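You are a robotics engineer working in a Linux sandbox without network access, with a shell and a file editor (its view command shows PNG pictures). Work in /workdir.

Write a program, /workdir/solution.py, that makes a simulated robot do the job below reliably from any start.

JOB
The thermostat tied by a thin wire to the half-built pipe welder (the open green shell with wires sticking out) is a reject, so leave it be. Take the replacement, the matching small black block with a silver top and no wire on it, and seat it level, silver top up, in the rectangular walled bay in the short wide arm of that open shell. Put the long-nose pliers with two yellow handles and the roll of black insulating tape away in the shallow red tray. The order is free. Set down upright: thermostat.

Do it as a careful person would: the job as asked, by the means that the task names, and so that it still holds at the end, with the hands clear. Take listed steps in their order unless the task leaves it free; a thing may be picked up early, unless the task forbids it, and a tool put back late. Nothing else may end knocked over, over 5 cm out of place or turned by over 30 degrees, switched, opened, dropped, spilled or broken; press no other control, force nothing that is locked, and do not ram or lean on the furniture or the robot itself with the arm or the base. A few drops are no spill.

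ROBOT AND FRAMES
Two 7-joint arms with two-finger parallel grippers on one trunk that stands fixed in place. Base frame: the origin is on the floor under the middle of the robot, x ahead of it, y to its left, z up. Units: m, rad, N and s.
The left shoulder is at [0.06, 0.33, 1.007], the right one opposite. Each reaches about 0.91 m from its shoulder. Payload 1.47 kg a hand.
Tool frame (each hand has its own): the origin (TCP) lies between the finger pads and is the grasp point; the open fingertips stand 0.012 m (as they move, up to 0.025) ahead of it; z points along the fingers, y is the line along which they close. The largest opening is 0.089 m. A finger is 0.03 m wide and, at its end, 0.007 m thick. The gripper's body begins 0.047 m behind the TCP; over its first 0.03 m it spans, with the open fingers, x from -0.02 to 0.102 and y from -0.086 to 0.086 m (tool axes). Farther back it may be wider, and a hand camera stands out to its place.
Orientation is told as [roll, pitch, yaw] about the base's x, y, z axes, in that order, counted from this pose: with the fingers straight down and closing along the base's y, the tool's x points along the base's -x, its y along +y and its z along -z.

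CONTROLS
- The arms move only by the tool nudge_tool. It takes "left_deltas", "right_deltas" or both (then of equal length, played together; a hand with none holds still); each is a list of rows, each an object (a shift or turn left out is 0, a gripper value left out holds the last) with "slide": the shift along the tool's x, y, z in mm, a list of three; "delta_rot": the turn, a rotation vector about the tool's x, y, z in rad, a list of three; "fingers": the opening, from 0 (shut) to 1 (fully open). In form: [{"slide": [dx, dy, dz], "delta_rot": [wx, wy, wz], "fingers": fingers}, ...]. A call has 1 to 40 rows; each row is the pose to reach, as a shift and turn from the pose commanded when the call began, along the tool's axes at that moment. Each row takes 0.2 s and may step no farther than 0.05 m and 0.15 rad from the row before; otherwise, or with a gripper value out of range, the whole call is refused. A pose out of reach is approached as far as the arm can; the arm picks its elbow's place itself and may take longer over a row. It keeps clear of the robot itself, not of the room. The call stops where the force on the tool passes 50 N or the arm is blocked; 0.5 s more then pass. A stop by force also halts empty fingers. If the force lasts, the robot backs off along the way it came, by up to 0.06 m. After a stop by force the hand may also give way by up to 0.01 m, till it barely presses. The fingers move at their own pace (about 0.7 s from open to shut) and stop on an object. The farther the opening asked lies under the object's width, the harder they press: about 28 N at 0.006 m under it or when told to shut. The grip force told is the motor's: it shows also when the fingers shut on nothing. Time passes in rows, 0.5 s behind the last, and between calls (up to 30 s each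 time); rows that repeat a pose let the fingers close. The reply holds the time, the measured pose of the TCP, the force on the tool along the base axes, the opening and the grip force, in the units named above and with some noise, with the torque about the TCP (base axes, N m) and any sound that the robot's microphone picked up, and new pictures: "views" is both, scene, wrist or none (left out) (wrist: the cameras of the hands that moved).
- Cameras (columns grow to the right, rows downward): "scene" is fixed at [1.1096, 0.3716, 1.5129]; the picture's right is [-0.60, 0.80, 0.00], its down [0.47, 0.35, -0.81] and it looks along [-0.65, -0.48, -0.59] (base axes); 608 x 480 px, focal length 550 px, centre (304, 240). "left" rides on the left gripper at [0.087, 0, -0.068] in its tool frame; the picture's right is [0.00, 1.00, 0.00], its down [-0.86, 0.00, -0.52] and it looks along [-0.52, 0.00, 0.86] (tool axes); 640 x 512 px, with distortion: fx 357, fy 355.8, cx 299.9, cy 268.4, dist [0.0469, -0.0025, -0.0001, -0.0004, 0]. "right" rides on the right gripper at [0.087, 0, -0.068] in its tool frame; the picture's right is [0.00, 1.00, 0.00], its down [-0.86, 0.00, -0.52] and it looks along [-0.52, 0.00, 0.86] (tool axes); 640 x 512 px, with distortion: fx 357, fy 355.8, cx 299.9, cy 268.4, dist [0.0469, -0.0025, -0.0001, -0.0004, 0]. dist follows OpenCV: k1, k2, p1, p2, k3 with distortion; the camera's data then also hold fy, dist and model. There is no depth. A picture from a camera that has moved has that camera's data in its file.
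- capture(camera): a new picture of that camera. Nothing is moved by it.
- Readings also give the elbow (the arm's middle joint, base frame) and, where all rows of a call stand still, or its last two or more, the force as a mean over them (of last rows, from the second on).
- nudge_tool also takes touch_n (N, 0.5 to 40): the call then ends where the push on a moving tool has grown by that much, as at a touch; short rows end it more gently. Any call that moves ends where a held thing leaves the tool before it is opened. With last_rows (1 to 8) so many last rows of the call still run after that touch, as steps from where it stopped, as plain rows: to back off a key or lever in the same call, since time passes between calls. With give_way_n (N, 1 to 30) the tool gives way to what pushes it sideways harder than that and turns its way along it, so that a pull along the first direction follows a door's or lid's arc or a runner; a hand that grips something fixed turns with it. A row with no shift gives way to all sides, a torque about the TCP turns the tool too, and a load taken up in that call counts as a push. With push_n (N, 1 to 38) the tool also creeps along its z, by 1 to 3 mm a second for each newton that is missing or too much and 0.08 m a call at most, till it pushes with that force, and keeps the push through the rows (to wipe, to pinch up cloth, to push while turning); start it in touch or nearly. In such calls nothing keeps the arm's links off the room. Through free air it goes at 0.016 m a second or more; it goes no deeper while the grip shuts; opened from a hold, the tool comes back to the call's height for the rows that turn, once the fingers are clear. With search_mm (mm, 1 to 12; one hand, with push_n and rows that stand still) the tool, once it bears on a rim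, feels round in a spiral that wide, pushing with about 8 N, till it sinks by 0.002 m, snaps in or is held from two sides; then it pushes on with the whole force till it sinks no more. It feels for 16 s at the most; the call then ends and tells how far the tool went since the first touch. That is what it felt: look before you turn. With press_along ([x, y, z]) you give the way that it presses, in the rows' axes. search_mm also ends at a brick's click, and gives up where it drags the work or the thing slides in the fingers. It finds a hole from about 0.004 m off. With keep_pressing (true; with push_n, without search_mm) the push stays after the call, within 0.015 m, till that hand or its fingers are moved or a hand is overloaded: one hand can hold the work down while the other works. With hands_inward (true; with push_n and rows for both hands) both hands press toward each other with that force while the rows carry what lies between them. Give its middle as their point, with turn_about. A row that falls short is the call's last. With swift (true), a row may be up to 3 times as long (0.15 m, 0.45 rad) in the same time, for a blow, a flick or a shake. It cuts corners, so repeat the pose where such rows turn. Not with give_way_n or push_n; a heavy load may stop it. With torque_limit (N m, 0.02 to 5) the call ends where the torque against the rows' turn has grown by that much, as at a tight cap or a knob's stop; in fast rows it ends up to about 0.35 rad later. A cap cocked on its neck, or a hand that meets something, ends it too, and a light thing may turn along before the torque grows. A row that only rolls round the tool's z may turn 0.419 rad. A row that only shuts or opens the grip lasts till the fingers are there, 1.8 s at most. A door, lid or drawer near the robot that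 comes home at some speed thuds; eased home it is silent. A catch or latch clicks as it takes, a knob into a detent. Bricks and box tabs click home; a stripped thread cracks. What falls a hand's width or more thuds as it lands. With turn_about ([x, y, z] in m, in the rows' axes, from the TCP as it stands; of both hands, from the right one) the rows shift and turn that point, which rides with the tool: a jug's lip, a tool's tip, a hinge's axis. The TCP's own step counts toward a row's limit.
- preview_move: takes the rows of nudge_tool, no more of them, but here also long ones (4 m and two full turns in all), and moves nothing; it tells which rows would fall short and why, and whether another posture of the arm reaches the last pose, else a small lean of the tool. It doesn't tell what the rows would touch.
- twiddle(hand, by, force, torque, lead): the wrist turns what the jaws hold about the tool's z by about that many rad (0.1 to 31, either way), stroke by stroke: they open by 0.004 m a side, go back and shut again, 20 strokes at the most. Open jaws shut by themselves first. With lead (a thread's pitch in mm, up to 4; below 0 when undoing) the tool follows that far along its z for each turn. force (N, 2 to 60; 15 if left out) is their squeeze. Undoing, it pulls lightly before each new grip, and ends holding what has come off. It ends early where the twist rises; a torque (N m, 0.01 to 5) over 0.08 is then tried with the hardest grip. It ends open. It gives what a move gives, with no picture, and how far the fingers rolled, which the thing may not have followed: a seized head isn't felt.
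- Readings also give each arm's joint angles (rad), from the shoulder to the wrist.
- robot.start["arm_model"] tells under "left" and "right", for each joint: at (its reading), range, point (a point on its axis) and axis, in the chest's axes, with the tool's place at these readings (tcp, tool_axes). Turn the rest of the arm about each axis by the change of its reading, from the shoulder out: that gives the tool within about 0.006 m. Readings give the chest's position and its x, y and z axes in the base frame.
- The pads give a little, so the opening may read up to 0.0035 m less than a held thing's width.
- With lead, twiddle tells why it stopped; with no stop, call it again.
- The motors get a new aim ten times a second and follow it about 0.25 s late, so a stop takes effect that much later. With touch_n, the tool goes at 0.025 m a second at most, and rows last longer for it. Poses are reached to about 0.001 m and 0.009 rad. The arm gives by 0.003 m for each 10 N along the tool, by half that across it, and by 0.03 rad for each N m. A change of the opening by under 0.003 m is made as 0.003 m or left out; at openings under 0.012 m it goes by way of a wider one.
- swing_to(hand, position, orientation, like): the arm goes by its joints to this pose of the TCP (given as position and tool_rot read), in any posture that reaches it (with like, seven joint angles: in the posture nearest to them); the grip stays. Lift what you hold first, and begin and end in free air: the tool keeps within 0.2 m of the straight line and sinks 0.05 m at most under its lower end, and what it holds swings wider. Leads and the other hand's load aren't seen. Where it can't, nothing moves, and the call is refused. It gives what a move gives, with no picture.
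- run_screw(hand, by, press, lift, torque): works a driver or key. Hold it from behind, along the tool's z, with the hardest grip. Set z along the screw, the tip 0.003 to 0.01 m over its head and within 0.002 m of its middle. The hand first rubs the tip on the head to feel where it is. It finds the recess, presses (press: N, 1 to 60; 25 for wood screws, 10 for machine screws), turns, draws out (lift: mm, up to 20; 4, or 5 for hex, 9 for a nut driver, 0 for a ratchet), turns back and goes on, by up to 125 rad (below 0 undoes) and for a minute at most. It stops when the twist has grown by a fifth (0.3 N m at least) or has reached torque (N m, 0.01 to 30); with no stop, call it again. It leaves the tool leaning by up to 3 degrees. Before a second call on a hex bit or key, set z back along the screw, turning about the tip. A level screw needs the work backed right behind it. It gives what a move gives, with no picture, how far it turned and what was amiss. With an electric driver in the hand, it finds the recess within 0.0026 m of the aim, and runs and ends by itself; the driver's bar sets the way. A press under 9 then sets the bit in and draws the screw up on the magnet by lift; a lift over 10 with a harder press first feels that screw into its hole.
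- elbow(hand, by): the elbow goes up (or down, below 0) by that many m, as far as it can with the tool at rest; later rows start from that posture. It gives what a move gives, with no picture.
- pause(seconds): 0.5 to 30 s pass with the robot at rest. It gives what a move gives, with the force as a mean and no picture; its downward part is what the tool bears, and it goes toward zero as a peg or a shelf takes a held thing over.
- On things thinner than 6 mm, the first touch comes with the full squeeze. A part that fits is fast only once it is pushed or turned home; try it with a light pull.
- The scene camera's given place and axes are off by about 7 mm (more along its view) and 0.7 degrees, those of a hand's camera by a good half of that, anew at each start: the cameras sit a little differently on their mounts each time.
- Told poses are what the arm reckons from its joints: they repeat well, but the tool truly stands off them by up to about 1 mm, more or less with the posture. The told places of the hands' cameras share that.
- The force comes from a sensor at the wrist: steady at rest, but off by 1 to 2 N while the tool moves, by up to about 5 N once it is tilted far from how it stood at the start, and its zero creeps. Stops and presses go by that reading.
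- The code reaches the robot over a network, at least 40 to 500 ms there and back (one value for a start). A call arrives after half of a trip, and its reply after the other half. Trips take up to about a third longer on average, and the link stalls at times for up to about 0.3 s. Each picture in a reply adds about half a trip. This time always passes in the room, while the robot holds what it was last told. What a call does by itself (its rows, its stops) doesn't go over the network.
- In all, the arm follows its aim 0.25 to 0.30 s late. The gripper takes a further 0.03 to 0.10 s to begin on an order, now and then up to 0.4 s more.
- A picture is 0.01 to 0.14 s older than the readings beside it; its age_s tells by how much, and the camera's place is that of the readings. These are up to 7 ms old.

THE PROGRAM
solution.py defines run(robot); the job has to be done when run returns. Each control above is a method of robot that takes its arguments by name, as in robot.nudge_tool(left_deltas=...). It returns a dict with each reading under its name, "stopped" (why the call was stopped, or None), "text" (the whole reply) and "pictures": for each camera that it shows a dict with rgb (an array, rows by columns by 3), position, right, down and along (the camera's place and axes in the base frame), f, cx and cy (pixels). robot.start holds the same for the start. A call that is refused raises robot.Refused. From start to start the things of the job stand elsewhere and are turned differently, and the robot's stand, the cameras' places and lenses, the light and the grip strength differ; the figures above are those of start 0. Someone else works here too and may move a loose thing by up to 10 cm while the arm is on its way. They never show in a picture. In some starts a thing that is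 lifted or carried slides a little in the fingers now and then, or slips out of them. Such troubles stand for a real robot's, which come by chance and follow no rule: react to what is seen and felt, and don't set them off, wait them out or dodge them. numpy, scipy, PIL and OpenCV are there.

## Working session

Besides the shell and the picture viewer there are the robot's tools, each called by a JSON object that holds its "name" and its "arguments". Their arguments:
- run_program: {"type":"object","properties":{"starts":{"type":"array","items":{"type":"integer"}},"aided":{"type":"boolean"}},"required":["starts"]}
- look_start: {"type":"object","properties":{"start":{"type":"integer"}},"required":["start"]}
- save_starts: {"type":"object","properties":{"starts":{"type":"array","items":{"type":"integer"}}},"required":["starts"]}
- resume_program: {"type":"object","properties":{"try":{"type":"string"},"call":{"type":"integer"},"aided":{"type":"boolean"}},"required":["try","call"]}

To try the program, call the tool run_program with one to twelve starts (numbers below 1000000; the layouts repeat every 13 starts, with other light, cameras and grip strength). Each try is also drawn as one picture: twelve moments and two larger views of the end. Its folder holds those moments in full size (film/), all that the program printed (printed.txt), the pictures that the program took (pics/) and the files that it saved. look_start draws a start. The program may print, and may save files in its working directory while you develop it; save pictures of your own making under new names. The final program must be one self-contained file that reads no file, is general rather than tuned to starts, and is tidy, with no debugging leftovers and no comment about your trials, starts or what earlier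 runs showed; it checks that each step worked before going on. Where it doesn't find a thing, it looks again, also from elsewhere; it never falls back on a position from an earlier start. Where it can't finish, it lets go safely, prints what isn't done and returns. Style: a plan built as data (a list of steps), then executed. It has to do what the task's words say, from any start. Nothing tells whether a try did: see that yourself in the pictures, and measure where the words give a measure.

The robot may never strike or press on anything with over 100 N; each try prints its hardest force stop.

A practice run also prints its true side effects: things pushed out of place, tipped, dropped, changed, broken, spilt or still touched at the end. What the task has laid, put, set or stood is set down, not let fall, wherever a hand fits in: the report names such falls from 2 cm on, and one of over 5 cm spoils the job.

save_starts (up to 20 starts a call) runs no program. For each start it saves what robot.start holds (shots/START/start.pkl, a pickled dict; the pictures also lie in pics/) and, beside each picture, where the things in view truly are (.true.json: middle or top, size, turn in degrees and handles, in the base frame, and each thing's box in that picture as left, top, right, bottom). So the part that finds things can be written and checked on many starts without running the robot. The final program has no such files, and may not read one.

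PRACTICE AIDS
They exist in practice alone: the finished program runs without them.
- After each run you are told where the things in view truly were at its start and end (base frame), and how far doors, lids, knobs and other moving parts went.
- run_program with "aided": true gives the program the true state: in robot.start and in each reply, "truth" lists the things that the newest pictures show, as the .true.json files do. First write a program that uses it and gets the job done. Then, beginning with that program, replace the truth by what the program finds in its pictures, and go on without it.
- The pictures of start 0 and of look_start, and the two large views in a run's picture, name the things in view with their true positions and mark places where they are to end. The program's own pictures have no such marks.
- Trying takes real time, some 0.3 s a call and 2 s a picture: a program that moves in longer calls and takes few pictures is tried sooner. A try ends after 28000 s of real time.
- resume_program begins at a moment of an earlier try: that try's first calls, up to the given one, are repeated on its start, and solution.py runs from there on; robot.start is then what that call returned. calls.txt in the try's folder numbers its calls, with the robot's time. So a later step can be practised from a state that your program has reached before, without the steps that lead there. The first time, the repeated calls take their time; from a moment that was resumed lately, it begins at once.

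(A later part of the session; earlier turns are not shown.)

```bash
cd /workdir && cat src/30_things.py src/35_tumbled.py src/40_calibration.py
```

```text
# ---------------------------------------------------------------- the things (sizes in mm)

def box_outline(eye, half_x, half_y, low, top, corner, spacing):
    """The silhouette of a box from `eye`: the lower edge of the sides that face it."""
    edges = []
    for outward, depth, span in (((1, 0), half_x, half_y), ((0, 1), half_y, half_x)):
        for normal in (np.array(outward), -np.array(outward)):
            along = normal[::-1] * (span - corner)
            height = low if normal @ eye[:2] > depth else top
            edges.append(line((*(normal * depth - along), height), (*(normal * depth + along), height),
                              (*normal, 0), FALL, spacing))
    return np.vstack(edges)


def block(from_x, to_x, from_y, to_y):
    return [(from_x, from_y), (to_x, from_y), (to_x, to_y), (from_x, to_y), (from_x, from_y)]


def rectangle(half_x, half_y):
    return block(-half_x, half_x, -half_y, half_y)


def arc(radius, start=0.0, end=2 * np.pi):
    return [radius * bearing(angle)[:2] for angle in np.linspace(start, end, 25)]


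def mirrored(points):
    return [(x, -y) for x, y in points]


def flat(polyline, height=0):
    """A polyline in mm as points in m."""
    return np.c_[polyline, np.full(len(polyline), height)] * MM


def spaced(polyline, count):
    """Evenly spaced points along a polyline."""
    way = np.r_[0, np.cumsum(np.linalg.norm(np.diff(polyline, axis=0), axis=1))]
    stops = (np.arange(count) + 0.5) / count * way[-1]
    return np.array([np.interp(stops, way, column) for column in np.transpose(polyline)]).T


def thermostat_outline(eye):
    return np.vstack([box_outline(eye, 14.4, 11.3, 14.5, 17, 1.0, 1.2), circle(0, 0, 30, 2.4, STEP, 12)])


HELD_THERMOSTAT = np.vstack([
    line((14.3, -10, 16.8), (14.3, 10, 16.8), (1, 0, 0), RIDGE, 0.8), line((13, -9, 0), (13, 9, 0), (1, 0, 0), STEP),
    *[line((13, side * 10.8, 2), (13, side * 10.8, 11), (0, side, 0), STEP) for side in (1, -1)],
    circle(0, 0, 30.7, 2.8, STEP, 20)])


def shell_outline(_):
    """Rims, ribs and bosses of the open shell; the origin lies under the middle of the bay."""
    along_x = [line((start, y, 21.8), (end, y, 21.8), (0, 1, 0), RIDGE)
               for start, end, y in ((-38, 3, 20.05), (-38, 7, -20.05))]
    along_y = [line((x, start, z), (x, end, z), (1, 0, 0), RIDGE) for x, start, end, z in (
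        (-42.1, -10, 10, 21.8), (54.7, -17, -5, 21.8), (12.2, -30, -60, 21.5), (44, -30, -60, 21.5),
        (13.7, -8, 12, 10.4), (-13.7, -8, 12, 10.4))]
    bosses = [circle(x, y, 21.3, 2.3, RIDGE, 10) for x, y in ((-36.2, 14.4), (-37.1, -14.5), (49.6, 0.1))]
    return np.vstack(along_x + along_y + bosses)


HEATER = block(3, 60, 23, 125)              # the shell's wrapped heating plate, black and silver like a thermostat
HANDLE = [(-28, 9.3), (-40, 12.5), (-50, 14.2), (-60, 15.3), (-70, 15.7), (-80, 15.6), (-90, 15), (-102, 13.5)]
PLIERS_SIDE = [(-108, 13), (-100, 18), (-90, 21.5), (-70, 23.5), (-50, 20.5), (-30, 14), (-22, 14), (-20, 9.5),
               (-3, 8.7), (20, 6), (60, 1.5)]
PLIERS_EDGE = PLIERS_SIDE + mirrored(PLIERS_SIDE)[::-1]


def pliers_outline(_, squeeze=0.0):
    """The yellow of the handles, each turned inward by `squeeze`; the origin lies under the pivot."""
    outer = [(-40, 16.6, 9.5), (-60, 18.7, 9.5), (-72, 19, 9.5), (-82, 18.5, 9.5), (-92, 17, 9), (-106, 13.5, 7)]
    inner = [(-29, 5.6, 7), (-40, 9, 7), (-50, 11.2, 7), (-62, 12.4, 7), (-72, 12.4, 7), (-82, 11.5, 7)]
    edges = np.vstack([line(a, b, (0, outward, 0), FALL, 3.5)[:-1]
                       for path, outward in ((outer, 1), (inner, -1)) for a, b in zip(path, path[1:])]
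                      + [line((-21.3, 5, 9), (-21.3, 11, 9), (1, 0, 0), FALL, 1.0),
                         line((-28, 13, 6), (-35, 16.2, 6), (0, 1, 0), FALL, 2.0)])
    edges[:, :9] = (edges[:, :9].reshape(-1, 3) @ turn(squeeze * UP).T).reshape(-1, 9)
    return np.vstack([edges, edges * ([1, -1, 1] * 3 + [1])])


def tape_outline(_):
    return circle(0, 0, 19, 19, RIDGE, 48)


def tray_outline(eye):
    return box_outline(eye, 65.8, 85.9, 1, 29, 8, 4.0)


@dataclass(eq=False)
class Kind:
    """How a thing looks, and what room it takes."""
    name: str
    period: float           # turn after which it looks the same; 0 for a round thing
    patches: list           # (colour, polyline) that make up its top view
    level: float            # height of that top view
    cell: float             # and its grain
    slack: tuple            # how far a match of the top view may be off: mm, rad
    outline: object         # eye -> edges for the fine fit
    channel: str            # in which channel those edges show
    contrast: float         # how strongly at least
    blend: float            # and over what width
    loose: tuple            # how far it may stand off the bench: m, rad
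    solids: list            # (polygon, height)
    held: object = None     # its edges as they show between the fingers


THERMOSTAT = Kind(
    name="thermostat", period=np.pi, level=17, cell=2.0, slack=(5, 1.5),
    patches=[("steel", rectangle(11, 8)), ("not steel", rectangle(20, 17)[:3]), ("not steel", rectangle(20, 17)[2:])],
    outline=thermostat_outline, channel="steel", contrast=8, blend=1.5, loose=(0.0005, 0.005),
    solids=[(rectangle(16.5, 11.3), 17), (arc(5), 30)], held=HELD_THERMOSTAT)
SHELL = Kind(
    name="shell", period=2 * np.pi, level=20, cell=4.0, slack=(16, 0.15),
    patches=[("green", [(-5, -14), (-36, -14), (-36, 26), (-5, 26)]), ("green", [(20, -30), (22, -135)]),
             ("green", [(38, -30), (36, -135)]), ("not green", [(-38, -33), (0, -33), (2, -130)]),
             ("not green", [(68, 20), (68, -33), (56, -130)]), ("not green", [(-54, -18), (-54, 25)]),
             ("not green", [(15, 42), (50, 42)])],
    outline=shell_outline, channel="green", contrast=4, blend=1.8, loose=(0.0005, 0.003),
    solids=[(block(-43, 11, -21, -19.3), 22), (block(-43, 5, 19.3, 38), 22), (block(-43, -41, -21, 21), 22),
            (block(11, 45, -150, -19.3), 26), (block(36, 57, -20, 20), 26), (HEATER, 42)])
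PLIERS = Kind(
    name="pliers", period=2 * np.pi, level=8, cell=2.5, slack=(10, 0.06),
    patches=[("yellow", HANDLE), ("yellow", mirrored(HANDLE)), ("not yellow", [(-45, 0), (-105, 0)]),
             ("not yellow", [(-15, 8), (10, 8), (10, -8), (-15, -8)]), ("steel", [(0, 0), (35, 0)])],
    outline=pliers_outline, channel="yellow", contrast=15, blend=3.0, loose=(0.0005, 0.008),
    solids=[(PLIERS_EDGE, 11)], held=pliers_outline(None, 0.122) + 0.002 * np.eye(10)[0])
TAPE = Kind(
    name="tape", period=0.0, level=19, cell=1.5, slack=(4, 0.0),
    patches=[(colour, arc(radius, k * np.pi / 2, (k + 1) * np.pi / 2))
             for k in range(4) for colour, radius in (("card", 19), ("black", 26))],
    outline=tape_outline, channel="grey", contrast=15, blend=3.0, loose=(0.001, 0.05),
    solids=[(arc(31), 19)], held=tape_outline(None))
TRAY = Kind(
    name="tray", period=np.pi, level=30, cell=4.0, slack=(10, 0.12),
    patches=[(colour, rectangle(65 + grow, 85 + grow)[k:k + 2])
             for k in range(4) for colour, grow in (("red", -8), ("not red", 14))],
    outline=tray_outline, channel="red", contrast=12, blend=4.0, loose=(0.004, 0.04),
    solids=[(wall, 30) for side in (1, -1)
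            for wall in (block(62 * side, 65 * side, -85, 85), block(-65, 65, 82 * side, 85 * side))])


# ---------------------------------------------------------------- finding things in a picture

class Grid:
    """A square raster over the bench."""

    def __init__(self, centre, half, cell):
        self.cell, self.count = cell, 2 * int(np.ceil(half / cell)) + 1
        self.corner = np.asarray(centre[:2]) - cell * (self.count // 2)

    def blank(self):
        return np.zeros((self.count, self.count), np.float32)

    def points(self, height):
        x, y = np.meshgrid(*(self.corner[:, None] + self.cell * np.arange(self.count)))
        return np.stack([x, y, np.full(x.shape, height)], axis=-1)

    def cells(self, points):
        return (points[..., :2] - self.corner) / self.cell

    def drawn(self, corners):
        """A polygon as a mask."""
        return cv2.fillPoly(self.blank(), [np.round(16 * self.cells(corners)).astype(np.int32)], 1, shift=4)


@dataclass(eq=False)
class Sighting:
    pose: np.ndarray
    likeness: float         # how well the colours match, 0 to 1
    support: float          # share of the outline that lies on edges

    @property
    def quality(self):
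        return self.likeness * self.support


def likely_places(view, kind, centre, radius, count):
    """The best matches of a thing's top view within `radius`: pairs of pose and likeness."""
    patches = [(colour, spaced(polyline, 10) / kind.cell) for colour, polyline in kind.patches]
    rim = int(max(np.linalg.norm(spots, axis=1).max() for _, spots in patches)) + 1
    grid = Grid(centre, radius + rim * kind.cell * MM, kind.cell * MM)
    points = grid.points(BENCH + kind.level * MM)
    pixels, size = view.pixels(points), grid.count - 2 * rim
    clear = sample(view.clear, pixels)
    maps = {colour: blur(clear * sample(view.colour(colour), pixels) + (1 - clear) * (0.7 if "not" in colour else 0.3), 0.5)
            for colour, _ in patches}
    yaws = np.linspace(0, kind.period, max(1, round(kind.period * rim / 2.5)), endpoint=False)
    scores = np.ones((len(yaws), size, size), np.float32)
    for score, yaw in zip(scores, yaws):
        for colour, spots in patches:
            offsets = np.round(spots @ turn(yaw * UP)[:2, :2].T).astype(int) + rim
            score *= sum(maps[colour][y:y + size, x:x + size] for x, y in offsets) / len(offsets)
    points = points[rim:-rim, rim:-rim]
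    best = scores.max(axis=0) ** (1 / len(patches)) * (np.linalg.norm(points[..., :2] - centre[:2], axis=-1) <= radius)
    places = []
    while len(places) < count and best.max() > max([0.45] + [likeness - 0.2 for _, likeness in places]):
        row, column = np.unravel_index(best.argmax(), best.shape)
        places.append((flat_pose(*points[row, column, :2], BENCH, yaws[scores[:, row, column].argmax()]), best[row, column]))
        cv2.circle(best, (int(column), int(row)), round(0.025 / grid.cell), 0, -1)
    return places


def shots_of(views, kind, where, origin=(0, 0, 0)):
    """For each view: the channel in which a thing shows, and its outline from there, counted from `origin`."""
    return [(view, view.channel(kind.channel), counted_from(kind.outline(moved(inverse(where), view.eye) / MM), origin))
            for view in views]


def counted_from(outline, origin):
    return outline - np.r_[origin, np.zeros(7)]


def rough_fits(shots, kind, poses):
    coarse = [(view, blur(image, 1.0), outline[::2]) for view, image, outline in shots]
    return ranked(coarse, poses, 3 * kind.contrast, kind.blend * MM)


def fine_fit(shots, kind, start, prior, spread, least=0.7):
    width = kind.blend * shots[0][0].scale(start[:3, 3])
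    reaches = np.round(np.geomspace(max(3, width), 2, 3)).astype(int)
    return fit_outline(shots, start, prior, spread, reaches, kind.contrast, max(1.5, width), least)


def fit_thing(view, kind, start, slack=None, least=0.7):
    """Fit a thing's outline near a pose in which it would rest; gives its pose and the support."""
    shots = shots_of([view], kind, start)
    (shift, swing), step = slack or kind.slack, min(kind.blend, 2.5) * 0.8 * MM
    count = int(np.ceil(swing * np.linalg.norm(shots[0][2][:, :2], axis=1).max() / step)) if kind.period else 0
    turns = np.outer(np.arange(-count, count + 1) * swing / max(count, 1), UP)
    start = rough_fits(shots, kind, poses_around(start, (shift * MM, shift * MM, 0), step, turns))[0]
    height, lean = kind.loose
    spread = (0.01, 0.01, height, lean, lean, 0.2 if kind.period else 1e-4)
    return fine_fit(shots_of([view], kind, start), kind, start, start, spread, least)


def fit_aslant(views, kind, level):
    """Fit a thing that may rest on something, at any slant; `level` is its pose as the first view suggests it."""
    middle = kind.outline(UP)[:, :3].mean(axis=0)
    centre, shots = level @ pose(middle), shots_of(views, kind, level, middle)
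    ray = views[0].eye - centre[:3, 3]
    heights = np.array([shifted(centre, height * ray / ray[2]) for height in np.arange(-0.02, 0.04, 0.002)])
    spread = np.array([0.003, 0.003, 0.003, 0.25, 0.25, 0.2 if kind.period else 1e-4])
    fits = []
    for slant in product(np.linspace(-0.6, 0.6, 9), np.linspace(-0.6, 0.6, 9), [0]):
        if np.linalg.norm(slant) < 0.63:
            start = rough_fits(shots, kind, heights @ pose(rotation=turn(slant)))[0]
            fits.append(fine_fit(shots_of(views, kind, start @ pose(-middle), middle), kind, start, start, spread))
    where, support = max(fits, key=lambda fit: fit[1] - 0.1 * tilt(fit[0]))
    return where @ pose(-middle), support


def fit_held(view, kind, expected, pads):
    """Fit a thing in the fingers, which may have slid down and turned about `pads` (in its own frame)."""
    shots, prior = [(view, view.channel(kind.channel), counted_from(kind.held, pads))], expected @ pose(pads)
    turns = np.outer(np.arange(-0.6, 0.61, 0.05), (0, 1, 0))
    slid = rough_fits(shots, kind, poses_around(prior @ pose(-0.01 * UP), (0, 0, 0.012), MM, turns))[0]
    fits = [fine_fit(shots, kind, start, prior, (0.0003, 0.0007, 0.005, 0.005, pitch, 0.05))
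            for start, pitch in ((prior, 0.03), (slid, 0.15))]
    where, support = fits[1] if fits[1][1] > fits[0][1] + 0.1 else fits[0]
    return where @ pose(-pads), support


def sightings(view, kind, centre, radius, count, settled):
    """Everything like that thing within `radius` of `centre`, the best first."""
    found = []
    for start, likeness in likely_places(view, kind, np.asarray(centre), radius, count):
        where, support = fit_thing(view, kind, settled(start))
        found.append(Sighting(where, likeness, support))
    return sorted(found, key=lambda sighting: -sighting.quality)


def wire_strength(view, where):
    """How brightly the best thin line shows that leads away from a thermostat."""
    grey = np.log(view.channel("grey") + 8)
    ridges = blur(cv2.morphologyEx(grey, cv2.MORPH_TOPHAT, np.ones((5, 5), np.uint8)), 0.6)
    rays = np.array([bearing(angle) for angle in np.linspace(0, 2 * np.pi, 360, endpoint=False)])
    points = np.arange(0.022, 0.04, 0.0005)[:, None, None] * rays + 0.016 * UP
    best = np.full(len(rays), np.inf)
    for ring in sample(ridges, view.pixels(moved(where, points))):
        best = np.minimum(np.max([np.roll(best, step) for step in (-1, 0, 1)], axis=0), ring)
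    return best.max()


# ---------------------------------------------------------------- finding a thing that has tumbled

def loft(colour, rings):
    """Patches of a surface through rings of points (mm): the colour, their middles and their areas as vectors."""
    rings = np.array(rings) * MM
    first, second, third, fourth = rings[:-1, :-1], rings[:-1, 1:], rings[1:, 1:], rings[1:, :-1]
    return (colour, (first + second + third + fourth).reshape(-1, 3) / 4,
            np.cross(third - first, fourth - second).reshape(-1, 3) / 2)


def stack(colour, edge, *levels):
    """An upright surface with a given edge, scaled and lifted by each of the levels."""
    return loft(colour, [np.c_[scale * np.array(edge), np.full(len(edge), height)] for scale, height in levels])


def rod(colour, sections, start, end, count):
    """A part of the surface of a rod along x, from its sections: x, y, half width, half height."""
    angles = np.linspace(start, end, count + 1)
    return loft(colour, [np.c_[np.full(count + 1, x), y + wide * np.cos(angles), 4.5 + high * np.sin(angles)]
                         for x, y, wide, high in spaced(sections, 18)])


BLOCK_EDGE = np.linspace(rectangle(13, 10.8)[:-1], rectangle(13, 10.8)[1:], 7, axis=1).reshape(-1, 2)
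HANDLE_SECTIONS = np.array([(-110, 13, 0.5, 0.5), (-100, 14.8, 3, 3), (-90, 16.3, 4.8, 4.6), (-72, 18, 5.5, 5),
                            (-60, 17.3, 5.3, 5), (-48, 15.3, 4.8, 4.6), (-30, 9.8, 4.5, 4.5), (-19, 8.5, 5, 5)])
SKINS = {
    THERMOSTAT: [stack("black", BLOCK_EDGE, *[(scale, 0) for scale in (0, 0.4, 0.7)],
                       *[(1, height) for height in np.linspace(0, 13.5, 5)]),
                 stack("steel", BLOCK_EDGE * (1.11, 1.05), (1, 13.5), (1, 17)),
                 stack("mirror", BLOCK_EDGE * (1.11, 1.05), (1, 17), (0.6, 17), (0.2, 17)),
                 stack("edge", BLOCK_EDGE, (0.85, -2), (1.15, 2)),
                 stack("edge", BLOCK_EDGE * (1.11, 1.05), (1.15, 15), (0.85, 19)),
                 *[stack("edge", np.array([(15, 8.8), (11, 12.8)])[::x * y] * (x, y), *[(1, z) for z in (0, 4.5, 9, 13.5)])
                   for x, y in product((1, -1), repeat=2)],
                 stack("steel", arc(2.9)[::3], (1, 17), (1, 22), (1, 27), (1, 31), (0, 31))],
    TAPE: [stack("black", arc(1), (20.5, 0), (24, 0), (28, 0), (31, 0), (31, 4), (31, 9.5), (31, 15), (31, 19),
                 (28, 19), (24, 19), (20.5, 19)),
           stack("card", arc(1), (17.5, 0), (20.5, 0)), stack("card", arc(1), (20.5, 19), (17.5, 19)),
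           stack("edge", arc(1), (29, -2), (33, 2)), stack("edge", arc(1), (33, 17), (29, 21))],
    PLIERS: [rod(colour, HANDLE_SECTIONS * (1, side, 1, 1), start + turned, end + turned, count)
             for side, turned in ((1, 0), (-1, np.pi))
             for colour, start, end, count in (("yellow", 1.1, 2 * np.pi - 1.1, 5), ("black", -1.1, 1.1, 3))]
    + [rod("metal", [(-22, 0, 9.5, 4), (-3, 0, 8.7, 4.5), (20, 0, 6, 3.5), (62, 0, 1.5, 1.2)], 0, 2 * np.pi, 6)]}
STEEPEST = {THERMOSTAT: 2.5, TAPE: 1.7, PLIERS: 1.7}      # tape and pliers look the same either way up


def skin_points(kind):
    return np.vstack([middles for _, middles, _ in SKINS[kind]])


def evidence(view, colour, width):
    """How far each pixel speaks for (1) or against (-1) a surface of that colour that is narrower than `width`."""
    dull, backdrop = view.colour("not vivid"), np.maximum(view.colour("bench"), view.colour("vivid"))
    if colour == "edge":
        slopes = np.hypot(*np.gradient(np.log(blur(view.rgb, 1.0) + 15), axis=(0, 1))).max(axis=-1)
        return (2 * ramp(slopes, 0.015, 0.05) - 1) * dull * view.clear
    match = dull * {
        "black": lambda: np.maximum(view.colour("black") * (1 - 0.4 * view.colour("steel")), 0.5 * view.colour("dark")),
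        "metal": lambda: 0.5 * (1 - backdrop),
        "mirror": lambda: 0.3 + 0.4 * view.colour("steel")}.get(colour, lambda: view.colour(colour))()
    match = match * ramp(cv2.blur(match, (width, width)), 0.8, 0.4)
    return (match - backdrop * (1 - match)) * view.clear


def skin_match(views, maps, kind, poses):
    """For each pose, the evidence summed over what the views would show of the thing; and how much that is."""
    total, shown = 0, 0
    for view, images in zip(views, maps):
        eyes = placed(inverse(poses), view.eye[None])[:, 0]
        distances = np.linalg.norm(eyes, axis=1, keepdims=True)
        for colour, middles, areas in SKINS[kind]:
            seen = np.maximum(eyes @ areas.T - np.sum(middles * areas, axis=1), 0) / distances
            total = total + np.sum(seen * sample(images[colour], view.pixels(placed(poses, middles))), axis=1)
            shown = shown + seen.sum(axis=1)
    return total, shown


def fit_tumbled(views, kind, grid, chance):
    """Find a thing in any attitude by its colours in several views; gives its pose and how well they match.

    `chance` says for each cell of the grid how likely the thing is to lie there. Many poses are
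    drawn; the better ones are varied at random, by less and less.
    """
    random, points, spots = np.random.default_rng(0), skin_points(kind), grid.points(BENCH + 0.015)
    middle = pose(points.mean(axis=0))
    points = points - middle[:3, 3]
    levers = np.sqrt(np.sum(points.var(axis=0)) - points.var(axis=0))
    width = int(2 * np.ptp(points, axis=0).max() / MM * views[0].scale(spots.mean(axis=(0, 1))))
    sharp = [{colour: evidence(view, colour, width) for colour, _, _ in SKINS[kind]} for view in views]
    signs = np.min([sample(images[SKINS[kind][0][0]], view.pixels(spots)) for view, images in zip(views, sharp)], axis=0)
    odds = (chance * blur(signs.clip(0), 0.6 * levers.max() / grid.cell) ** 3 + 1e-12).ravel()
    poses = pose(random.choice(spots.reshape(-1, 3), 4000, p=odds / odds.sum()),
                 Rotation.random(4000, random_state=0).as_matrix())[None]
    for step, count in zip(np.geomspace(0.006, 0.0003, 16), np.geomspace(60, 2, 16).astype(int)):
        maps = [{colour: blur(image, max(0.7, 500 * step)) for colour, image in images.items()} for images in sharp]
        lowest = poses[..., 2, 3] + np.min(poses[..., 2, :3] @ points.T, axis=-1)
        poses[..., 2, 3] += lowest.clip(BENCH - 0.001, BENCH + 0.03) - lowest
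        totals = skin_match(views, maps, kind, poses.reshape(-1, 4, 4) @ inverse(middle))[0].reshape(poses.shape[:2])
        totals *= sample(chance, grid.cells(poses[..., :3, 3])) * (poses[..., 2, 2] > np.cos(STEEPEST[kind]))
        best = poses[totals.argmax(axis=0), np.arange(poses.shape[1])][np.argsort(-totals.max(axis=0))[:count]]
        changes = random.normal(size=(1000 // count, count, 6)) * step * np.r_[1, 1, 1, 1 / levers]
        changes[0] = 0
        poses = best @ pose(changes[..., :3], turn(changes[..., 3:].reshape(-1, 3)).reshape(-1, count, 3, 3))
    where = best[0] @ inverse(middle)
    total, shown = skin_match(views, sharp, kind, where[None])
    return where, total[0] / shown[0]


# ---------------------------------------------------------------- where a hand camera really sits

def finger_outline(opening):
    """The edges of both dark fingers as their own camera sees them, in the tool frame."""
    tip, half, edges = fingertip(opening) / MM, opening / 2 / MM, []
    for side in (1, -1):
        for start, end, outward, spacing in (
                ((16.0, 3, -3.0), (16.0, 5.5, -3.0), (0, 0, 1), 0.35),
                ((10, 0, -2.45), (-10, 0, -2.45), (0, -1, 0), 1.5),
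                ((-14, 0, -6), (-14, 0, -28), (0, -1, 0), 1.5),
                ((16.6, 6.8, -3), (16.6, 6.8, -11), (0, 1, 0), 1.0),
                ((8.6, 13.8, -13), (8.6, 13.8, -30), (0, 1, 0), 1.5),
                ((8.6, 9, -9.8), (8.6, 10.5, -9.8), (0, 0, 1), 0.35)):
            ends = (np.array([start, end]) + (0, half, tip)) * (1, side, 1)
            edges.append(line(*ends, np.multiply(outward, (1, side, 1)), RISE, spacing))
    return np.vstack(edges)


def camera_mount(picture, opening):
    """The camera's pose on the tool, found from the fingers in its picture; and the fit's support."""
    view, outline = View(picture, np.eye(4), bench_rgb=np.ones(3)), finger_outline(opening)
    image = view.channel("grey")
    start = ranked([(view, blur(image, 1.5), outline)], poses_around(view.tool, (0.009,) * 3, 0.0012), 15, 0.0006)[0]
    seeming, support = fit_outline([(view, image, outline)], start, view.tool, [0.007] * 3 + [0.008] * 3, (6, 4, 3, 2), 6)
    return inverse(seeming) @ CAMERA_ON_TOOL, support
```

```bash
cd /workdir && cat src/50_hand.py src/60_planning.py
```

```text
# ---------------------------------------------------------------- moving a hand

FINGERS_DOWN = np.diag([1.0, -1.0, -1.0])
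WRIST_BACK, WRIST_OFFSET, LONGEST_STRETCH = 0.247, 0.076, 0.638
SAFE_HEIGHT = BENCH + 0.10                  # an empty hand travels with its TCP this high or higher
SIGHT = np.array([-np.sin(0.3), 0, np.cos(0.3)])        # a ray of the hand camera well clear of the fingers


def tool_rotation(facing, lean=0.0):
    """Fingers down with the camera on the `facing` side, then swung toward that side by `lean`."""
    return turn(facing * UP) @ FINGERS_DOWN @ turn((0, lean, 0))


def facing_and_lean(rotation):
    """Splits a tool's turn into the side its camera is on and a tilt about a level axis."""
    axis = np.cross(-UP, rotation[:, 2])
    lean = unit(axis) * np.arctan2(np.linalg.norm(axis), -rotation[2, 2])
    return heading(turn(-lean) @ rotation), lean


class Hand:
    def __init__(self, robot, side):
        self.robot, self.side, self.sign = robot, side, 1 if side == "left" else -1
        self.shoulder = np.array([0.06, 0.33 * self.sign, 1.007])
        self.rest = pose((0.40, 0.45 * self.sign, 1.08), tool_rotation(0.0))
        self.mount, self.mount_support, self.bench_rgb = CAMERA_ON_TOOL, 0.0, None
        self.read(robot.start)
        self.aim = self.tool

    def read(self, reply):
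        rotation = Rotation.from_euler("xyz", reply[f"{self.side}_tool_rot"]).as_matrix() @ np.diag([-1, 1, -1])
        self.tool = pose(reply[f"{self.side}_position"], rotation)
        self.opening = reply[f"{self.side}_gripper_width"]
        self.holding = reply[f"{self.side}_gripper_force"] > 5 and self.opening > 0.003
        self.roll = self.sign * reply[f"{self.side}_joint angles"][6]
        self.reply = reply

    def nudge(self, rows, **options):
        try:
            self.read(self.robot.nudge_tool(**{f"{self.side}_deltas": rows}, **options))
        except self.robot.Refused as refusal:
            raise Trouble(f"the {self.side} arm refused: {refusal}") from refusal

    def azimuth(self, point):
        return np.arctan2(point[1] - self.shoulder[1], point[0] - self.shoulder[0])

    def strain(self, tools):
        """The cost of reaching these tool poses: infinite past the arm's length or the wrist's stop."""
        back = np.einsum("...ji,...j->...i", tools[..., :3, :3], self.shoulder - tools[..., :3, 3])
        stretch = np.hypot(back[..., 2] + WRIST_BACK, np.hypot(back[..., 0], back[..., 1]) - WRIST_OFFSET)
        roll = np.abs(np.arctan2(back[..., 1], -back[..., 0]))
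        cost = 2 * ramp(stretch, 0.60, LONGEST_STRETCH) + 0.1 * roll ** 2
        return np.where((stretch < LONGEST_STRETCH) & (roll < 2.35), cost, np.inf)

    def between(self, start, goal, shares, roll=0.0):
        """Poses on the way from start to goal, turning the way round that the wrist allows."""
        ends = []
        for tool, near in ((start, roll), (goal, 0.0)):
            facing, lean = facing_and_lean(tool[:3, :3])
            middle = self.azimuth(tool[:3, 3]) + near
            ends.append(np.r_[tool[:3, 3], middle + wrapped(facing - middle), lean])
        return np.array([pose(point[:3], turn(point[4:]) @ tool_rotation(point[3]))
                         for point in ends[0] + np.outer(shares, ends[1] - ends[0])])

    def rows(self, start, goal, pace, roll):
        """Poses of evenly spaced rows, at most `pace` apart and turning no faster than fits that."""
        step = difference(*self.between(start, goal, (0, 0.01), roll))
        count = int(100 * max(np.linalg.norm(step[:3]) / pace, np.linalg.norm(step[3:]) / min(0.13, 0.02 + 4 * pace))) + 1
        return list(self.between(start, goal, np.arange(1, count + 1) / count, roll))

    def move(self, *goals, pace=0.04, opening=None, touch=None, picture=False):
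        """Go through the goals in straight lines. With `touch` (N), gives whether it met something."""
        path = self.rows(self.aim, goals[0], pace, self.roll)
        for start, goal in zip(goals, goals[1:]):
            path += self.rows(start, goal, pace, 0.0)
        path += path[-1:] if picture else []
        while path:
            part, path = path[:40], path[40:]
            steps = [difference(self.aim, tool) for tool in part]
            rows = [{"slide": (step[:3] / MM).tolist(), "delta_rot": step[3:].tolist()} for step in steps]
            if opening is not None:
                rows[0]["fingers"] = min(opening / FULL_OPENING, 1.0)
            options = {"touch_n": touch} if touch else {}
            if picture and not path:
                options["views"] = "wrist"
            self.nudge(rows, **options)
            miss, stopped = difference(part[-1], self.tool), self.reply["stopped"]
            self.aim = self.tool
            if stopped and touch and "force" in stopped:
                return True
            if stopped or np.linalg.norm(miss[:3]) > 0.006:
                raise Trouble(f"the {self.side} arm {stopped or 'did not get there'}")
            self.aim = nudged(part[-1], 0.35 * miss)        # readings scatter around the pose commanded
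        return False

    def grip(self, opening):
        self.nudge([{"fingers": min(opening / FULL_OPENING, 1.0)}])
        if self.reply["stopped"]:
            self.aim = self.tool

    def drag(self, shift, force):
        """Keep pressing on what lies under the fingertips, and draw it along."""
        slides = np.outer(np.linspace(0, 1, 24), shift @ self.aim[:3, :3] / MM)
        self.nudge([{"slide": slide.tolist()} for slide in slides], push_n=force)
        self.aim = self.tool

    def rise(self):
        """Take the hand straight up from among the things."""
        if self.aim[2, 3] < SAFE_HEIGHT - 0.02:
            self.move(shifted(self.aim, (SAFE_HEIGHT - 0.015 - self.aim[2, 3]) * UP), pace=0.015)

    def travel(self, goal, **options):
        """Take the empty hand up, across and down to a pose."""
        self.rise()
        drop = min(SAFE_HEIGHT, self.aim[2, 3]) - goal[2, 3]
        self.move(*([shifted(goal, drop * UP)] if drop > 0 else []), goal, **options)

    def park(self):
        if apart(self.aim, self.rest) > 0.02:
            self.travel(self.rest)

    def view(self, fingers=False):
        """What the hand's camera shows now, with or without the part where the fingers are."""
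        picture = self.reply["pictures"].get(self.side) or self.robot.capture(camera=self.side)["pictures"][self.side]
        view = View(picture, self.tool, self.mount, None if fingers else self.opening, self.bench_rgb)
        self.bench_rgb = view.bench_rgb
        return view

    def look(self, target, distance, lean=0.28):
        """Look at a point from about that far, as nearly and as steeply from above as the arm allows."""
        facing = self.azimuth(target)
        for short, farther, more in product(np.arange(0, 1, 0.1), (0, 0.08, 0.2), np.arange(0, 0.6, 0.06)):
            rotation, aim = tool_rotation(facing, lean + more), target - short * bearing(facing)
            tool = pose(aim - rotation @ (CAMERA_ON_TOOL[:3, 3] + (distance + farther) * SIGHT), rotation)
            if self.strain(tool) < 1.0:
                break
        self.travel(tool, opening=0.036, picture=True)
        if self.mount_support < 0.75:
            mount, support = camera_mount(self.reply["pictures"][self.side], self.opening)
            if support > max(0.55, self.mount_support):
                self.mount, self.mount_support = mount, support
        return self.view()

    def look_aside(self, shift):
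        """Look again after a shift to that side or the opposite one, whichever is nearer to the shoulder."""
        self.move(shifted(self.aim, np.copysign(1, shift @ (self.shoulder - self.aim[:3, 3])) * shift), picture=True)
        return self.view()


# ---------------------------------------------------------------- grasps, and the room they need

HOVER = 0.05                                # a grasp or place must be in reach this much higher, too
SMALLEST_GAP, EASY_GAP = 0.001, 0.006
RELEASE = 0.004                             # how much wider than a thing the fingers open to leave it
NEARLY_SHUT = 0.008                         # the opening with which they press on top of a thing


def gripper_points(opening):
    """Points on the fingers, just inside them, on their links and on the gripper's body, in the tool frame."""
    tip, half = fingertip(opening) / MM, opening / 2 / MM
    points = [(x, half + y, tip) for x in (-16, 0, 16) for y in (-3.5, 0, 3.5, 7)]
    points += [(x, half + y, tip - z) for x, y in ((-16, 0), (-16, 7), (-9, 14), (0, 10.5), (9, 14), (16, 7), (16, 0))
               for z in (9, 22, 36)]
    points += [(x, half + y, tip - z) for x in (-14, 14) for y, z in ((28, 55), (44, 73))]
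    points += [(-20, 0, -47), (-20, 45, -47), (102, 20, -47), (-45, 20, -110)]
    return np.vstack([points, np.multiply(points, (1, -1, 1))]) * MM


def tightness(gaps):
    return np.where(gaps < SMALLEST_GAP, np.inf, 8 * ramp(gaps, EASY_GAP, 0) ** 2)


def grown(mask, cells):
    return cv2.dilate(mask.astype(np.float32), np.ones((2 * cells + 1,) * 2, np.uint8))


def shrunk(mask, cells):
    return 1 - grown(1 - mask, cells)


@dataclass(eq=False)
class Grasp:
    tool: np.ndarray        # the tool's pose in the thing's frame
    pads: np.ndarray        # the point of the thing between the pads
    width: float            # of the thing there
    squeezed: float         # the opening while it is held
    opening: float          # the opening to come down with
    cost: float
    grounded: bool          # whether the fingertips have to feel for the bench first
    laid: np.ndarray        # how the thing is let go, relative to the way it will come to lie
    slack: float = 0.004    # how far the opening may differ from `squeezed`


def grasp(x, facing, lean, low, middle, width, squeezed, play, cost):
    """A grasp (mm) with the fingers' lowest corner at `low` and the pads centred on (x, 0, middle)."""
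    sine, cosine, rise = abs(np.sin(lean)), np.cos(lean), middle - low
    rear = -16 * cosine - rise * sine / cosine
    front = min(-16 * cosine + rise * cosine / max(sine, 1e-6), 16 * cosine - (rise - 32 * sine) * sine / cosine)
    tips = ((x, 0, low + 16 * sine) - np.sign(lean) * (rear + front) / 2 * bearing(facing)) * MM
    rotation = tool_rotation(facing, lean)
    return Grasp(pose(tips - fingertip(squeezed * MM) * rotation[:, 2], rotation), np.array([x, 0, middle]) * MM,
                 width * MM, squeezed * MM, (width + 2 * play) * MM, cost + 14 * lean ** 2 + 4 / play, low == 0, np.eye(4))


GRASPS = {
    THERMOSTAT: [grasp(0, 0, 0, low, 26, 6, 6, 5, cost) for low, cost in ((20.7, 0), (23, 4))],     # by the stem
    TAPE: [grasp(0, 0, lean, low, (low + 19) / 2, 62, 62, play, cost)
           for lean in np.arange(0, 1.0, 0.11) for low, cost in ((3, 0), (8.5, 0.5)) for play in (3.5, 8)],
    PLIERS: [grasp(x, facing, lean, 0, 4.5, 47, 32, play, cost)
             for x, cost in ((-55, 0), (-62, 0), (-47, 0.5), (-72, 1), (-82, 3)) for facing in (0, np.pi)
             for lean in (-0.12, 0, 0.12, 0.24, 0.36, 0.48) for play in (3, 7)
             if (x + 62) * lean * np.cos(facing) >= 0]}     # a raised edge of the pads would ride up the handles' bulge
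PINCHES = {     # point (mm), the axes that the pads must lie along, least and greatest width, depths, cost
    THERMOSTAT: [((0, 0, z), axes, width, width, (4, 10), cost)
                 for z in (13, 17) for axes, width, cost in (((1, 0, 1), 22.8, 0), ((0, 1, 1), 31, 1))]
    + [((0, 0, 26), (0, 0, 1), 6, 6, (5.3,), 2)],
    TAPE: [((0, 0, z), (0, 0, 1), 62, 62, (2, 7), 0) for z in (9.5, 15)],
    PLIERS: [((x, 0, 4.5), (1, 0, 0), 8, 19, (4.5, 9), 0) for x in (-3, 3)]
    + [((x, side * y, 4.5), (1, 0, 0), 10, 13, (4.5, 9), 1.5) for x, y in ((-52, 16), (-70, 18)) for side in (1, -1)]}
LEANS = np.arange(-0.45, 0.91, 0.15)        # the hand's camera comes down first when it leans backward
SLANTED = 0.5                               # a thing tilted by more than this is first laid on the bench
BODIES = {kind: flat(spaced(edge, 48)) for kind, edge in (
    (THERMOSTAT, rectangle(16.5, 11.3)), (TAPE, arc(31)),
    (PLIERS, PLIERS_SIDE[:-2] + [(62, 7), (62, -7)] + mirrored(PLIERS_SIDE[:-2])[::-1] + PLIERS_SIDE[:1]))}


def resting(where, known):
    """The pose in which a thing would rest there: on the floor of the tray or the bay, or on the bench."""
    for goal in (goal for goal in (Tray, Bay) if goal.kind in known):
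        inside = inverse(known[goal.kind]) @ where
        if np.all(np.abs(inside[:2, 3]) < goal.INSIDE):
            return known[goal.kind] @ flat_pose(*inside[:2, 3], goal.FLOOR, heading(inside))
    return on_bench(where)


def square_facings(where, axes):
    """The facings at which level jaws close squarely to the marked axes of a thing."""
    facings = heading(where) + np.radians(np.arange(0, 360, 2))
    skews = np.linalg.norm(np.c_[-np.sin(facings), np.cos(facings)] @ where[:2, :3] * axes, axis=1)
    if skews.max() < 0.3:
        return facings[::15]
    return facings[(skews <= np.minimum(np.roll(skews, 1), np.roll(skews, -1))) & (skews < 0.6)]


def levelled(kind, option):
    """Set how a pinch lets its thing go: as nearly level as the hand can turn it, the lowest point on the bench."""
    upward = np.cross((1, 0, 0), option.tool[:3, 1]) if kind is PLIERS else UP
    x, _, z = upward @ option.tool[:3, :3]
    needed = wrapped(np.arctan2(x, -z), np.pi if kind is PLIERS else 2 * np.pi)
    lean = np.clip(needed, LEANS[0], LEANS[-1])
    laid = pose(rotation=tool_rotation(0, lean) @ option.tool[:3, :3].T)
    laid = flat_pose(0, 0, 0, -heading(laid)) @ laid
    thing, tips = (moved(laid, points)[:, 2].min() for points in
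                   (skin_points(kind), moved(option.tool, gripper_points(option.squeezed))))
    option.laid = shifted(laid, -min(thing, tips) * UP)
    option.cost += 4 * lean ** 2 + 25 * abs(needed - lean) ** 1.5 + 500 * max(thing - tips, 0)
    return option


def pinches(kind, known):
    """Grasps from above on a thing however it lies; they are good only for laying it on the bench."""
    where, options = known[kind], []
    for point, axes, least, width, depths, cost in PINCHES[kind]:
        centre = moved(where, np.multiply(point, MM))
        if point[1] * where[2, 1] < -5 or point[2] > 20 and tilt(where) > SLANTED:     # under or against the rest
            continue
        floor = resting(pose(centre), known)[2, 3]
        middle = max(centre[2] - floor, 0.004) / MM
        lows = {middle - depth if middle - depth > 2 else 0 for depth in depths}
        for facing, lean, low, play in product(square_facings(where, axes), LEANS, lows, (2.5, 6)):
            option = grasp(0, facing, lean, low, middle, width, (least + width) / 2, play,
                           cost - 10 * lean ** 2 + 6 / (middle - low))
            option.tool = inverse(where) @ flat_pose(*centre[:2], floor, 0) @ option.tool
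            option.slack += (width - least) / 2 * MM
            options.append(levelled(kind, option))
    return options


def alike(kind, where):
    """All poses in which the thing lies just as it does at `where`."""
    yaws = np.arange(0, 2 * np.pi - 1e-6, kind.period or np.pi / 12)
    return where[..., None, :, :] @ np.array([flat_pose(0, 0, 0, yaw) for yaw in yaws])


class Surroundings:
    """What a thing on its way has to keep clear of: the other known things, and what pictures show."""

    def __init__(self, known, kind, goal, views, misses):
        self.grid, self.solids, self.misses = Grid((known[kind] + known[goal])[:3, 3] / 2, 0.4, MM), [], misses
        own, shell, bare, clutter, welders = (self.grid.blank() for _ in range(5))
        for other, where in known.items():
            for polygon, height in other.solids:
                mask = self.grid.drawn(moved(where, flat(polygon, height / 2)))
                if other is kind:
                    own += mask
                else:
                    self.solids.append(self.layer(mask, moved(where, flat(polygon, height))[:, 2].max()))
                    shell += mask * (other is SHELL)
        for view in views:
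            pixels = view.pixels(self.grid.points(BENCH + 0.004))
            clear = sample(view.clear, pixels) > 0.99
            empty = sample(np.maximum(view.colour("bench"), view.colour("red")), pixels) > 0.4
            bare, clutter = np.where(clear, empty, bare), np.where(clear, ~empty, clutter)
            pixels = view.pixels(self.grid.points(BENCH + 0.03))
            welders = np.where(sample(view.clear, pixels) > 0.99, sample(view.colour("green"), pixels), welders)
        own = grown(own, 7) > 0
        self.solids.append(self.layer(grown(shrunk(welders * (grown(shell, 20) == 0), 8), 9), BENCH + 0.042))
        self.clutter = [self.layer(grown(shrunk(clutter * ~own, 1), 1), BENCH + 0.007)]
        self.not_bare = [self.layer(shrunk(1 - np.maximum(bare, own), 2), BENCH + 0.007)]

    @staticmethod
    def layer(mask, top):
        return cv2.distanceTransform((mask < 0.5).astype(np.uint8), cv2.DIST_L2, 5) * MM, top

    def gaps(self, layers, poses, points):
        """For each pose, how near its points come to those layers."""
        points = placed(poses, points)
        cells = np.round(self.grid.cells(points)).astype(int).clip(0, self.grid.count - 1)
        index = cells[..., 1] * self.grid.count + cells[..., 0]
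        return np.min([np.hypot(distance.take(index), np.maximum(points[..., 2] - top, 0)).min(axis=-1)
                       for distance, top in layers], axis=0)

    def cost(self, poses, points):
        return tightness(self.gaps(self.solids, poses, points)) + 2 * ramp(self.gaps(self.clutter, poses, points), 0.003, 0)

    def hand_cost(self, hand, tools, opening):
        """The cost of having the tool at each of these poses."""
        costs, points = hand.strain(pose(HOVER * UP) @ tools), gripper_points(opening)
        costs[tools[..., 2, 3] + np.min(tools[..., 2, :3] @ points.T, axis=-1) < BENCH - 0.003] = np.inf
        fine = np.isfinite(costs)
        costs[fine] += self.cost(tools[fine], points)
        return costs

    def pick_cost(self, hand, tools, option):
        """The same for taking hold, dearer where the fingers have missed before."""
        costs, fingers = option.cost + self.hand_cost(hand, tools, option.opening), [(0, 0.03, 0.02), (0, -0.03, 0.02)]
        for miss in self.misses:
            costs += 3 * ramp(np.linalg.norm(placed(tools, fingers) - moved(miss, fingers), axis=-1).max(axis=-1), 0.012, 0)
        return costs

    def lifts(self, way, points):
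        """How far the ends of a way have to be lifted for a thing's points to pass over all that lies along it."""
        lowest = placed(way[[0, -1]], points)[..., 2].min(axis=1)
        for height in BENCH + np.arange(0.02, 0.07, 0.002):
            ends = max(height, *lowest) - lowest
            if self.gaps(self.solids, pose(np.outer(np.linspace(*ends, len(way)), UP)) @ way, points).min() > 0.007:
                break
        return ends


@dataclass(eq=False)
class Transfer:
    kind: Kind
    hand: Hand
    grasp: Grasp
    start: np.ndarray       # the thing's pose before
    place: np.ndarray       # and after
    goal: object
    room: Surroundings
    cost: float
    held: np.ndarray = None     # the thing's pose in the tool frame, once it is in the fingers


def best_transfer(hand, room, kind, starts, grasps, goal, known):
    """The cheapest way for a hand to take a thing, which lies at any of `starts`, to the goal; or None."""
    picks, best = [(room.pick_cost(hand, starts @ option.tool, option), option) for option in grasps], None
    picks = sorted((pick for pick in picks if np.isfinite(pick[0].min())), key=lambda pick: pick[0].min())
    places, place_costs = goal.places(hand, room, kind, known) if picks else ([], [])
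    for costs, option in picks if len(places) else []:
        hopeful = costs.min() + place_costs < (best.cost if best else np.inf)
        if hopeful.any():
            ends = alike(kind, places[hopeful]) @ option.laid
            totals = costs.min() + place_costs[hopeful, None] + goal.hand_cost(hand, room, ends, option)
            if totals.min() < (best.cost if best else np.inf):
                place = ends.reshape(-1, 4, 4)[totals.argmin()]
                best = Transfer(kind, hand, option, starts[costs.argmin()], place, goal, room, totals.min())
    return best


@dataclass(eq=False)
class Drag:
    kind: Kind
    hand: Hand
    tool: np.ndarray        # with the fingertips on top of the thing
    shift: np.ndarray


def best_drag(hand, room, kind, goal, known):
    """How a hand draws a thing to the goal when there is no room for the fingers beside it; or None."""
    where, points = known[kind], skin_points(kind)
    middle, top = moved(where, points).mean(axis=0), moved(where, points)[:, 2].max()
    tools = np.array([pose((*middle[:2], top + fingertip(NEARLY_SHUT)), tool_rotation(facing))
                      for facing in np.arange(0, 2 * np.pi, np.pi / 8)])
    places, costs = goal.places(hand, room, kind, known)
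    for shift in (places[:, :3, 3] - on_bench(where)[:3, 3])[np.argsort(costs)[:np.isfinite(costs).sum()]]:
        way = pose(np.outer(np.linspace(0.008 / max(np.linalg.norm(shift), 0.008), 1, 12), shift))
        strains = room.hand_cost(hand, tools, NEARLY_SHUT) + hand.strain(way[-1] @ tools)
        if room.gaps(room.solids, way @ where, points).min() > 0 and np.isfinite(strains.min()):
            return Drag(kind, hand, tools[strains.argmin()], shift)
    return None


# ---------------------------------------------------------------- where things go

class Goal:
    kind = None             # the thing that receives
    early = 0.008           # a touch no farther up than this counts as having arrived
    feel = 0.012            # how far below the place the hand goes on feeling for it

    def hand_cost(self, hand, room, places, option):
        return room.hand_cost(hand, places @ option.tool, option.width + RELEASE)

    def fitting_grasps(self, hand, room, kind, known):
        """The grasps with which a thing can be put here, each with the cost of doing so."""
        places, costs = self.places(hand, room, kind, known)
        rated = [(option, np.min(costs[:, None] + self.hand_cost(hand, room, alike(kind, places), option), initial=np.inf))
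                 for option in GRASPS[kind]]
        return sorted(((option, option.cost + cost) for option, cost in rated if np.isfinite(cost)), key=lambda pair: pair[1])

    def gauge(self, place, known):
        """Where the thing can touch down on its way in, to show how low it hangs; or None."""

    def way_in(self, place, known):
        """The thing's poses on its way down to the place."""
        return [place @ pose(0.035 * UP), place @ pose(0.01 * UP)]


class Bay(Goal):
    """The thermostat's place in the shell."""
    kind, early, feel = SHELL, 0.0015, 0.004
    FLOOR, INSIDE = 0.002, np.array([0.013, 0.0185])
    SEAT = flat_pose(0, 0, FLOOR, np.pi / 2)

    def places(self, hand, room, kind, known):
        return (known[SHELL] @ self.SEAT)[None], np.zeros(1)

    def gauge(self, place, known):
        """On the bay's wall."""
        return shifted(place, known[SHELL][:3, :3] @ (-18, 0, 6.9) * MM)

    def way_in(self, place, known):
        """Come down beside the wire that crosses the bay, and push it out just above the bay's walls."""
        return [shifted(place, known[SHELL][:3, :3] @ (x, 0, z) * MM)
                for x, z in ((-18, 36), (-18, 9), (5, 9), (0.5, 9), (0.5, 3))]

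    def holds(self, kind, known):
        inside = inverse(known[SHELL] @ self.SEAT) @ known[kind]
        return bool(np.all(np.abs(inside[:3, 3]) < (0.005, 0.0035, 0.004))
                    and tilt(inside) < 0.13 and abs(wrapped(heading(inside), np.pi)) < 0.2)


class Tray(Goal):
    """Places in the tray: the pliers lie corner to corner, the tape beside their jaws."""
    kind, early, feel = TRAY, 0.012, 0.001
    FLOOR, INSIDE = 0.002, np.array([0.063, 0.083])

    def free_places(self, room, kind, known):
        if kind is PLIERS:
            yaws = [quarter + side * angle for quarter in (np.pi / 2, -np.pi / 2) for side in (1, -1)
                    for angle in np.radians(np.arange(25, 38, 2))]
            middle, spans, step = pose((0.024, 0, 0)), (0.018, 0.006, 0), 0.0015
        else:
            yaws, middle, spans, step = [0.0], np.eye(4), (0.028, 0.048, 0), 0.002
        places = poses_around(known[TRAY] @ pose(self.FLOOR * UP), spans, step, np.outer(yaws, UP)) @ middle
        inside = np.abs(placed(inverse(known[TRAY]) @ places, BODIES[kind])[..., :2]) < self.INSIDE
        places = places[inside.all(axis=(1, 2))]
        costs = room.cost(places, BODIES[kind])
        return places[np.isfinite(costs)], costs[np.isfinite(costs)]

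    def crowding(self, hand, room, tapes, known):
        """The cost of laying the pliers down afterwards, with the tape at each of these poses."""
        places, costs = self.free_places(room, PLIERS, known)
        options = [option for option in GRASPS[PLIERS][::2] if np.isfinite(hand.strain(known[PLIERS] @ option.tool))]
        best = np.full(len(tapes), 40.0)
        if options and len(places):
            totals = costs + np.array([option.cost + self.hand_cost(hand, room, places, option) for option in options])
            for place, cost, choice in zip(places, totals.min(axis=0), totals.argmin(axis=0)):
                if np.isfinite(cost):
                    fingers = moved(options[choice].tool, gripper_points(options[choice].width + RELEASE))
                    taken = moved(place, np.vstack([BODIES[PLIERS], fingers[fingers[:, 2] < 0.022]]))
                    gaps = np.linalg.norm(tapes[:, None, :2, 3] - taken[:, :2], axis=-1).min(axis=1) - 0.032
                    best = np.minimum(best, cost + tightness(gaps))
        return best

    def places(self, hand, room, kind, known):
        places, costs = self.free_places(room, kind, known)
        if kind is TAPE and PLIERS in known and not self.holds(PLIERS, known):
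            costs = costs + self.crowding(hand, room, places, known)
        order = np.argsort(costs)[:300]
        return places[order], costs[order]

    def holds(self, kind, known):
        points = moved(inverse(known[TRAY]) @ known[kind], flat(kind.solids[0][0]))
        return bool(np.all(np.abs(points[:, :2]) < self.INSIDE + 0.003) and points[:, 2].mean() < 0.022)


class Bench(Goal):
    """A free spot nearby at which the hand `taker` gets one of the rated `grasps` on the thing.

    The bench surely extends between the points in `ground`, where things were seen to lie.
    """

    def __init__(self, taker, grasps, ground):
        self.taker, self.grasps, self.ground = taker, grasps[:12], cv2.convexHull(np.float32(ground)[:, :2] / MM)

    def places(self, hand, room, kind, known):
        here, yaws = on_bench(known[kind]), np.arange(-4, 4) * kind.period / 8 if kind.period else np.zeros(1)
        spots = poses_around(here, (0.18, 0.18, 0), 0.009)
        spots = spots[[cv2.pointPolygonTest(self.ground, spot[:2, 3] / MM, True) > -10 for spot in spots]]
        places = spots[:, None] @ np.array([flat_pose(0, 0, 0, yaw) for yaw in yaws])
        costs = (tightness(room.gaps(room.not_bare, places, BODIES[kind]) / 3) + 0.5 * np.abs(yaws)
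                 + 20 * np.linalg.norm(places[..., :3, 3] - here[:3, 3], axis=-1))
        places, costs = places[np.isfinite(costs)], costs[np.isfinite(costs)]
        costs += tightness(room.gaps(room.solids, places, BODIES[kind]) / 6)
        reach = np.min([cost + self.taker.strain(pose(HOVER * UP) @ alike(kind, places) @ option.tool)
                        for option, cost in self.grasps], axis=(0, 2))
        order = np.argsort(costs + reach)[:300]
        taking = np.min([cost + room.hand_cost(self.taker, alike(kind, places[order]) @ option.tool, option.opening)
                         for option, cost in self.grasps], axis=(0, 2))
        return places[order], costs[order] + taking
```

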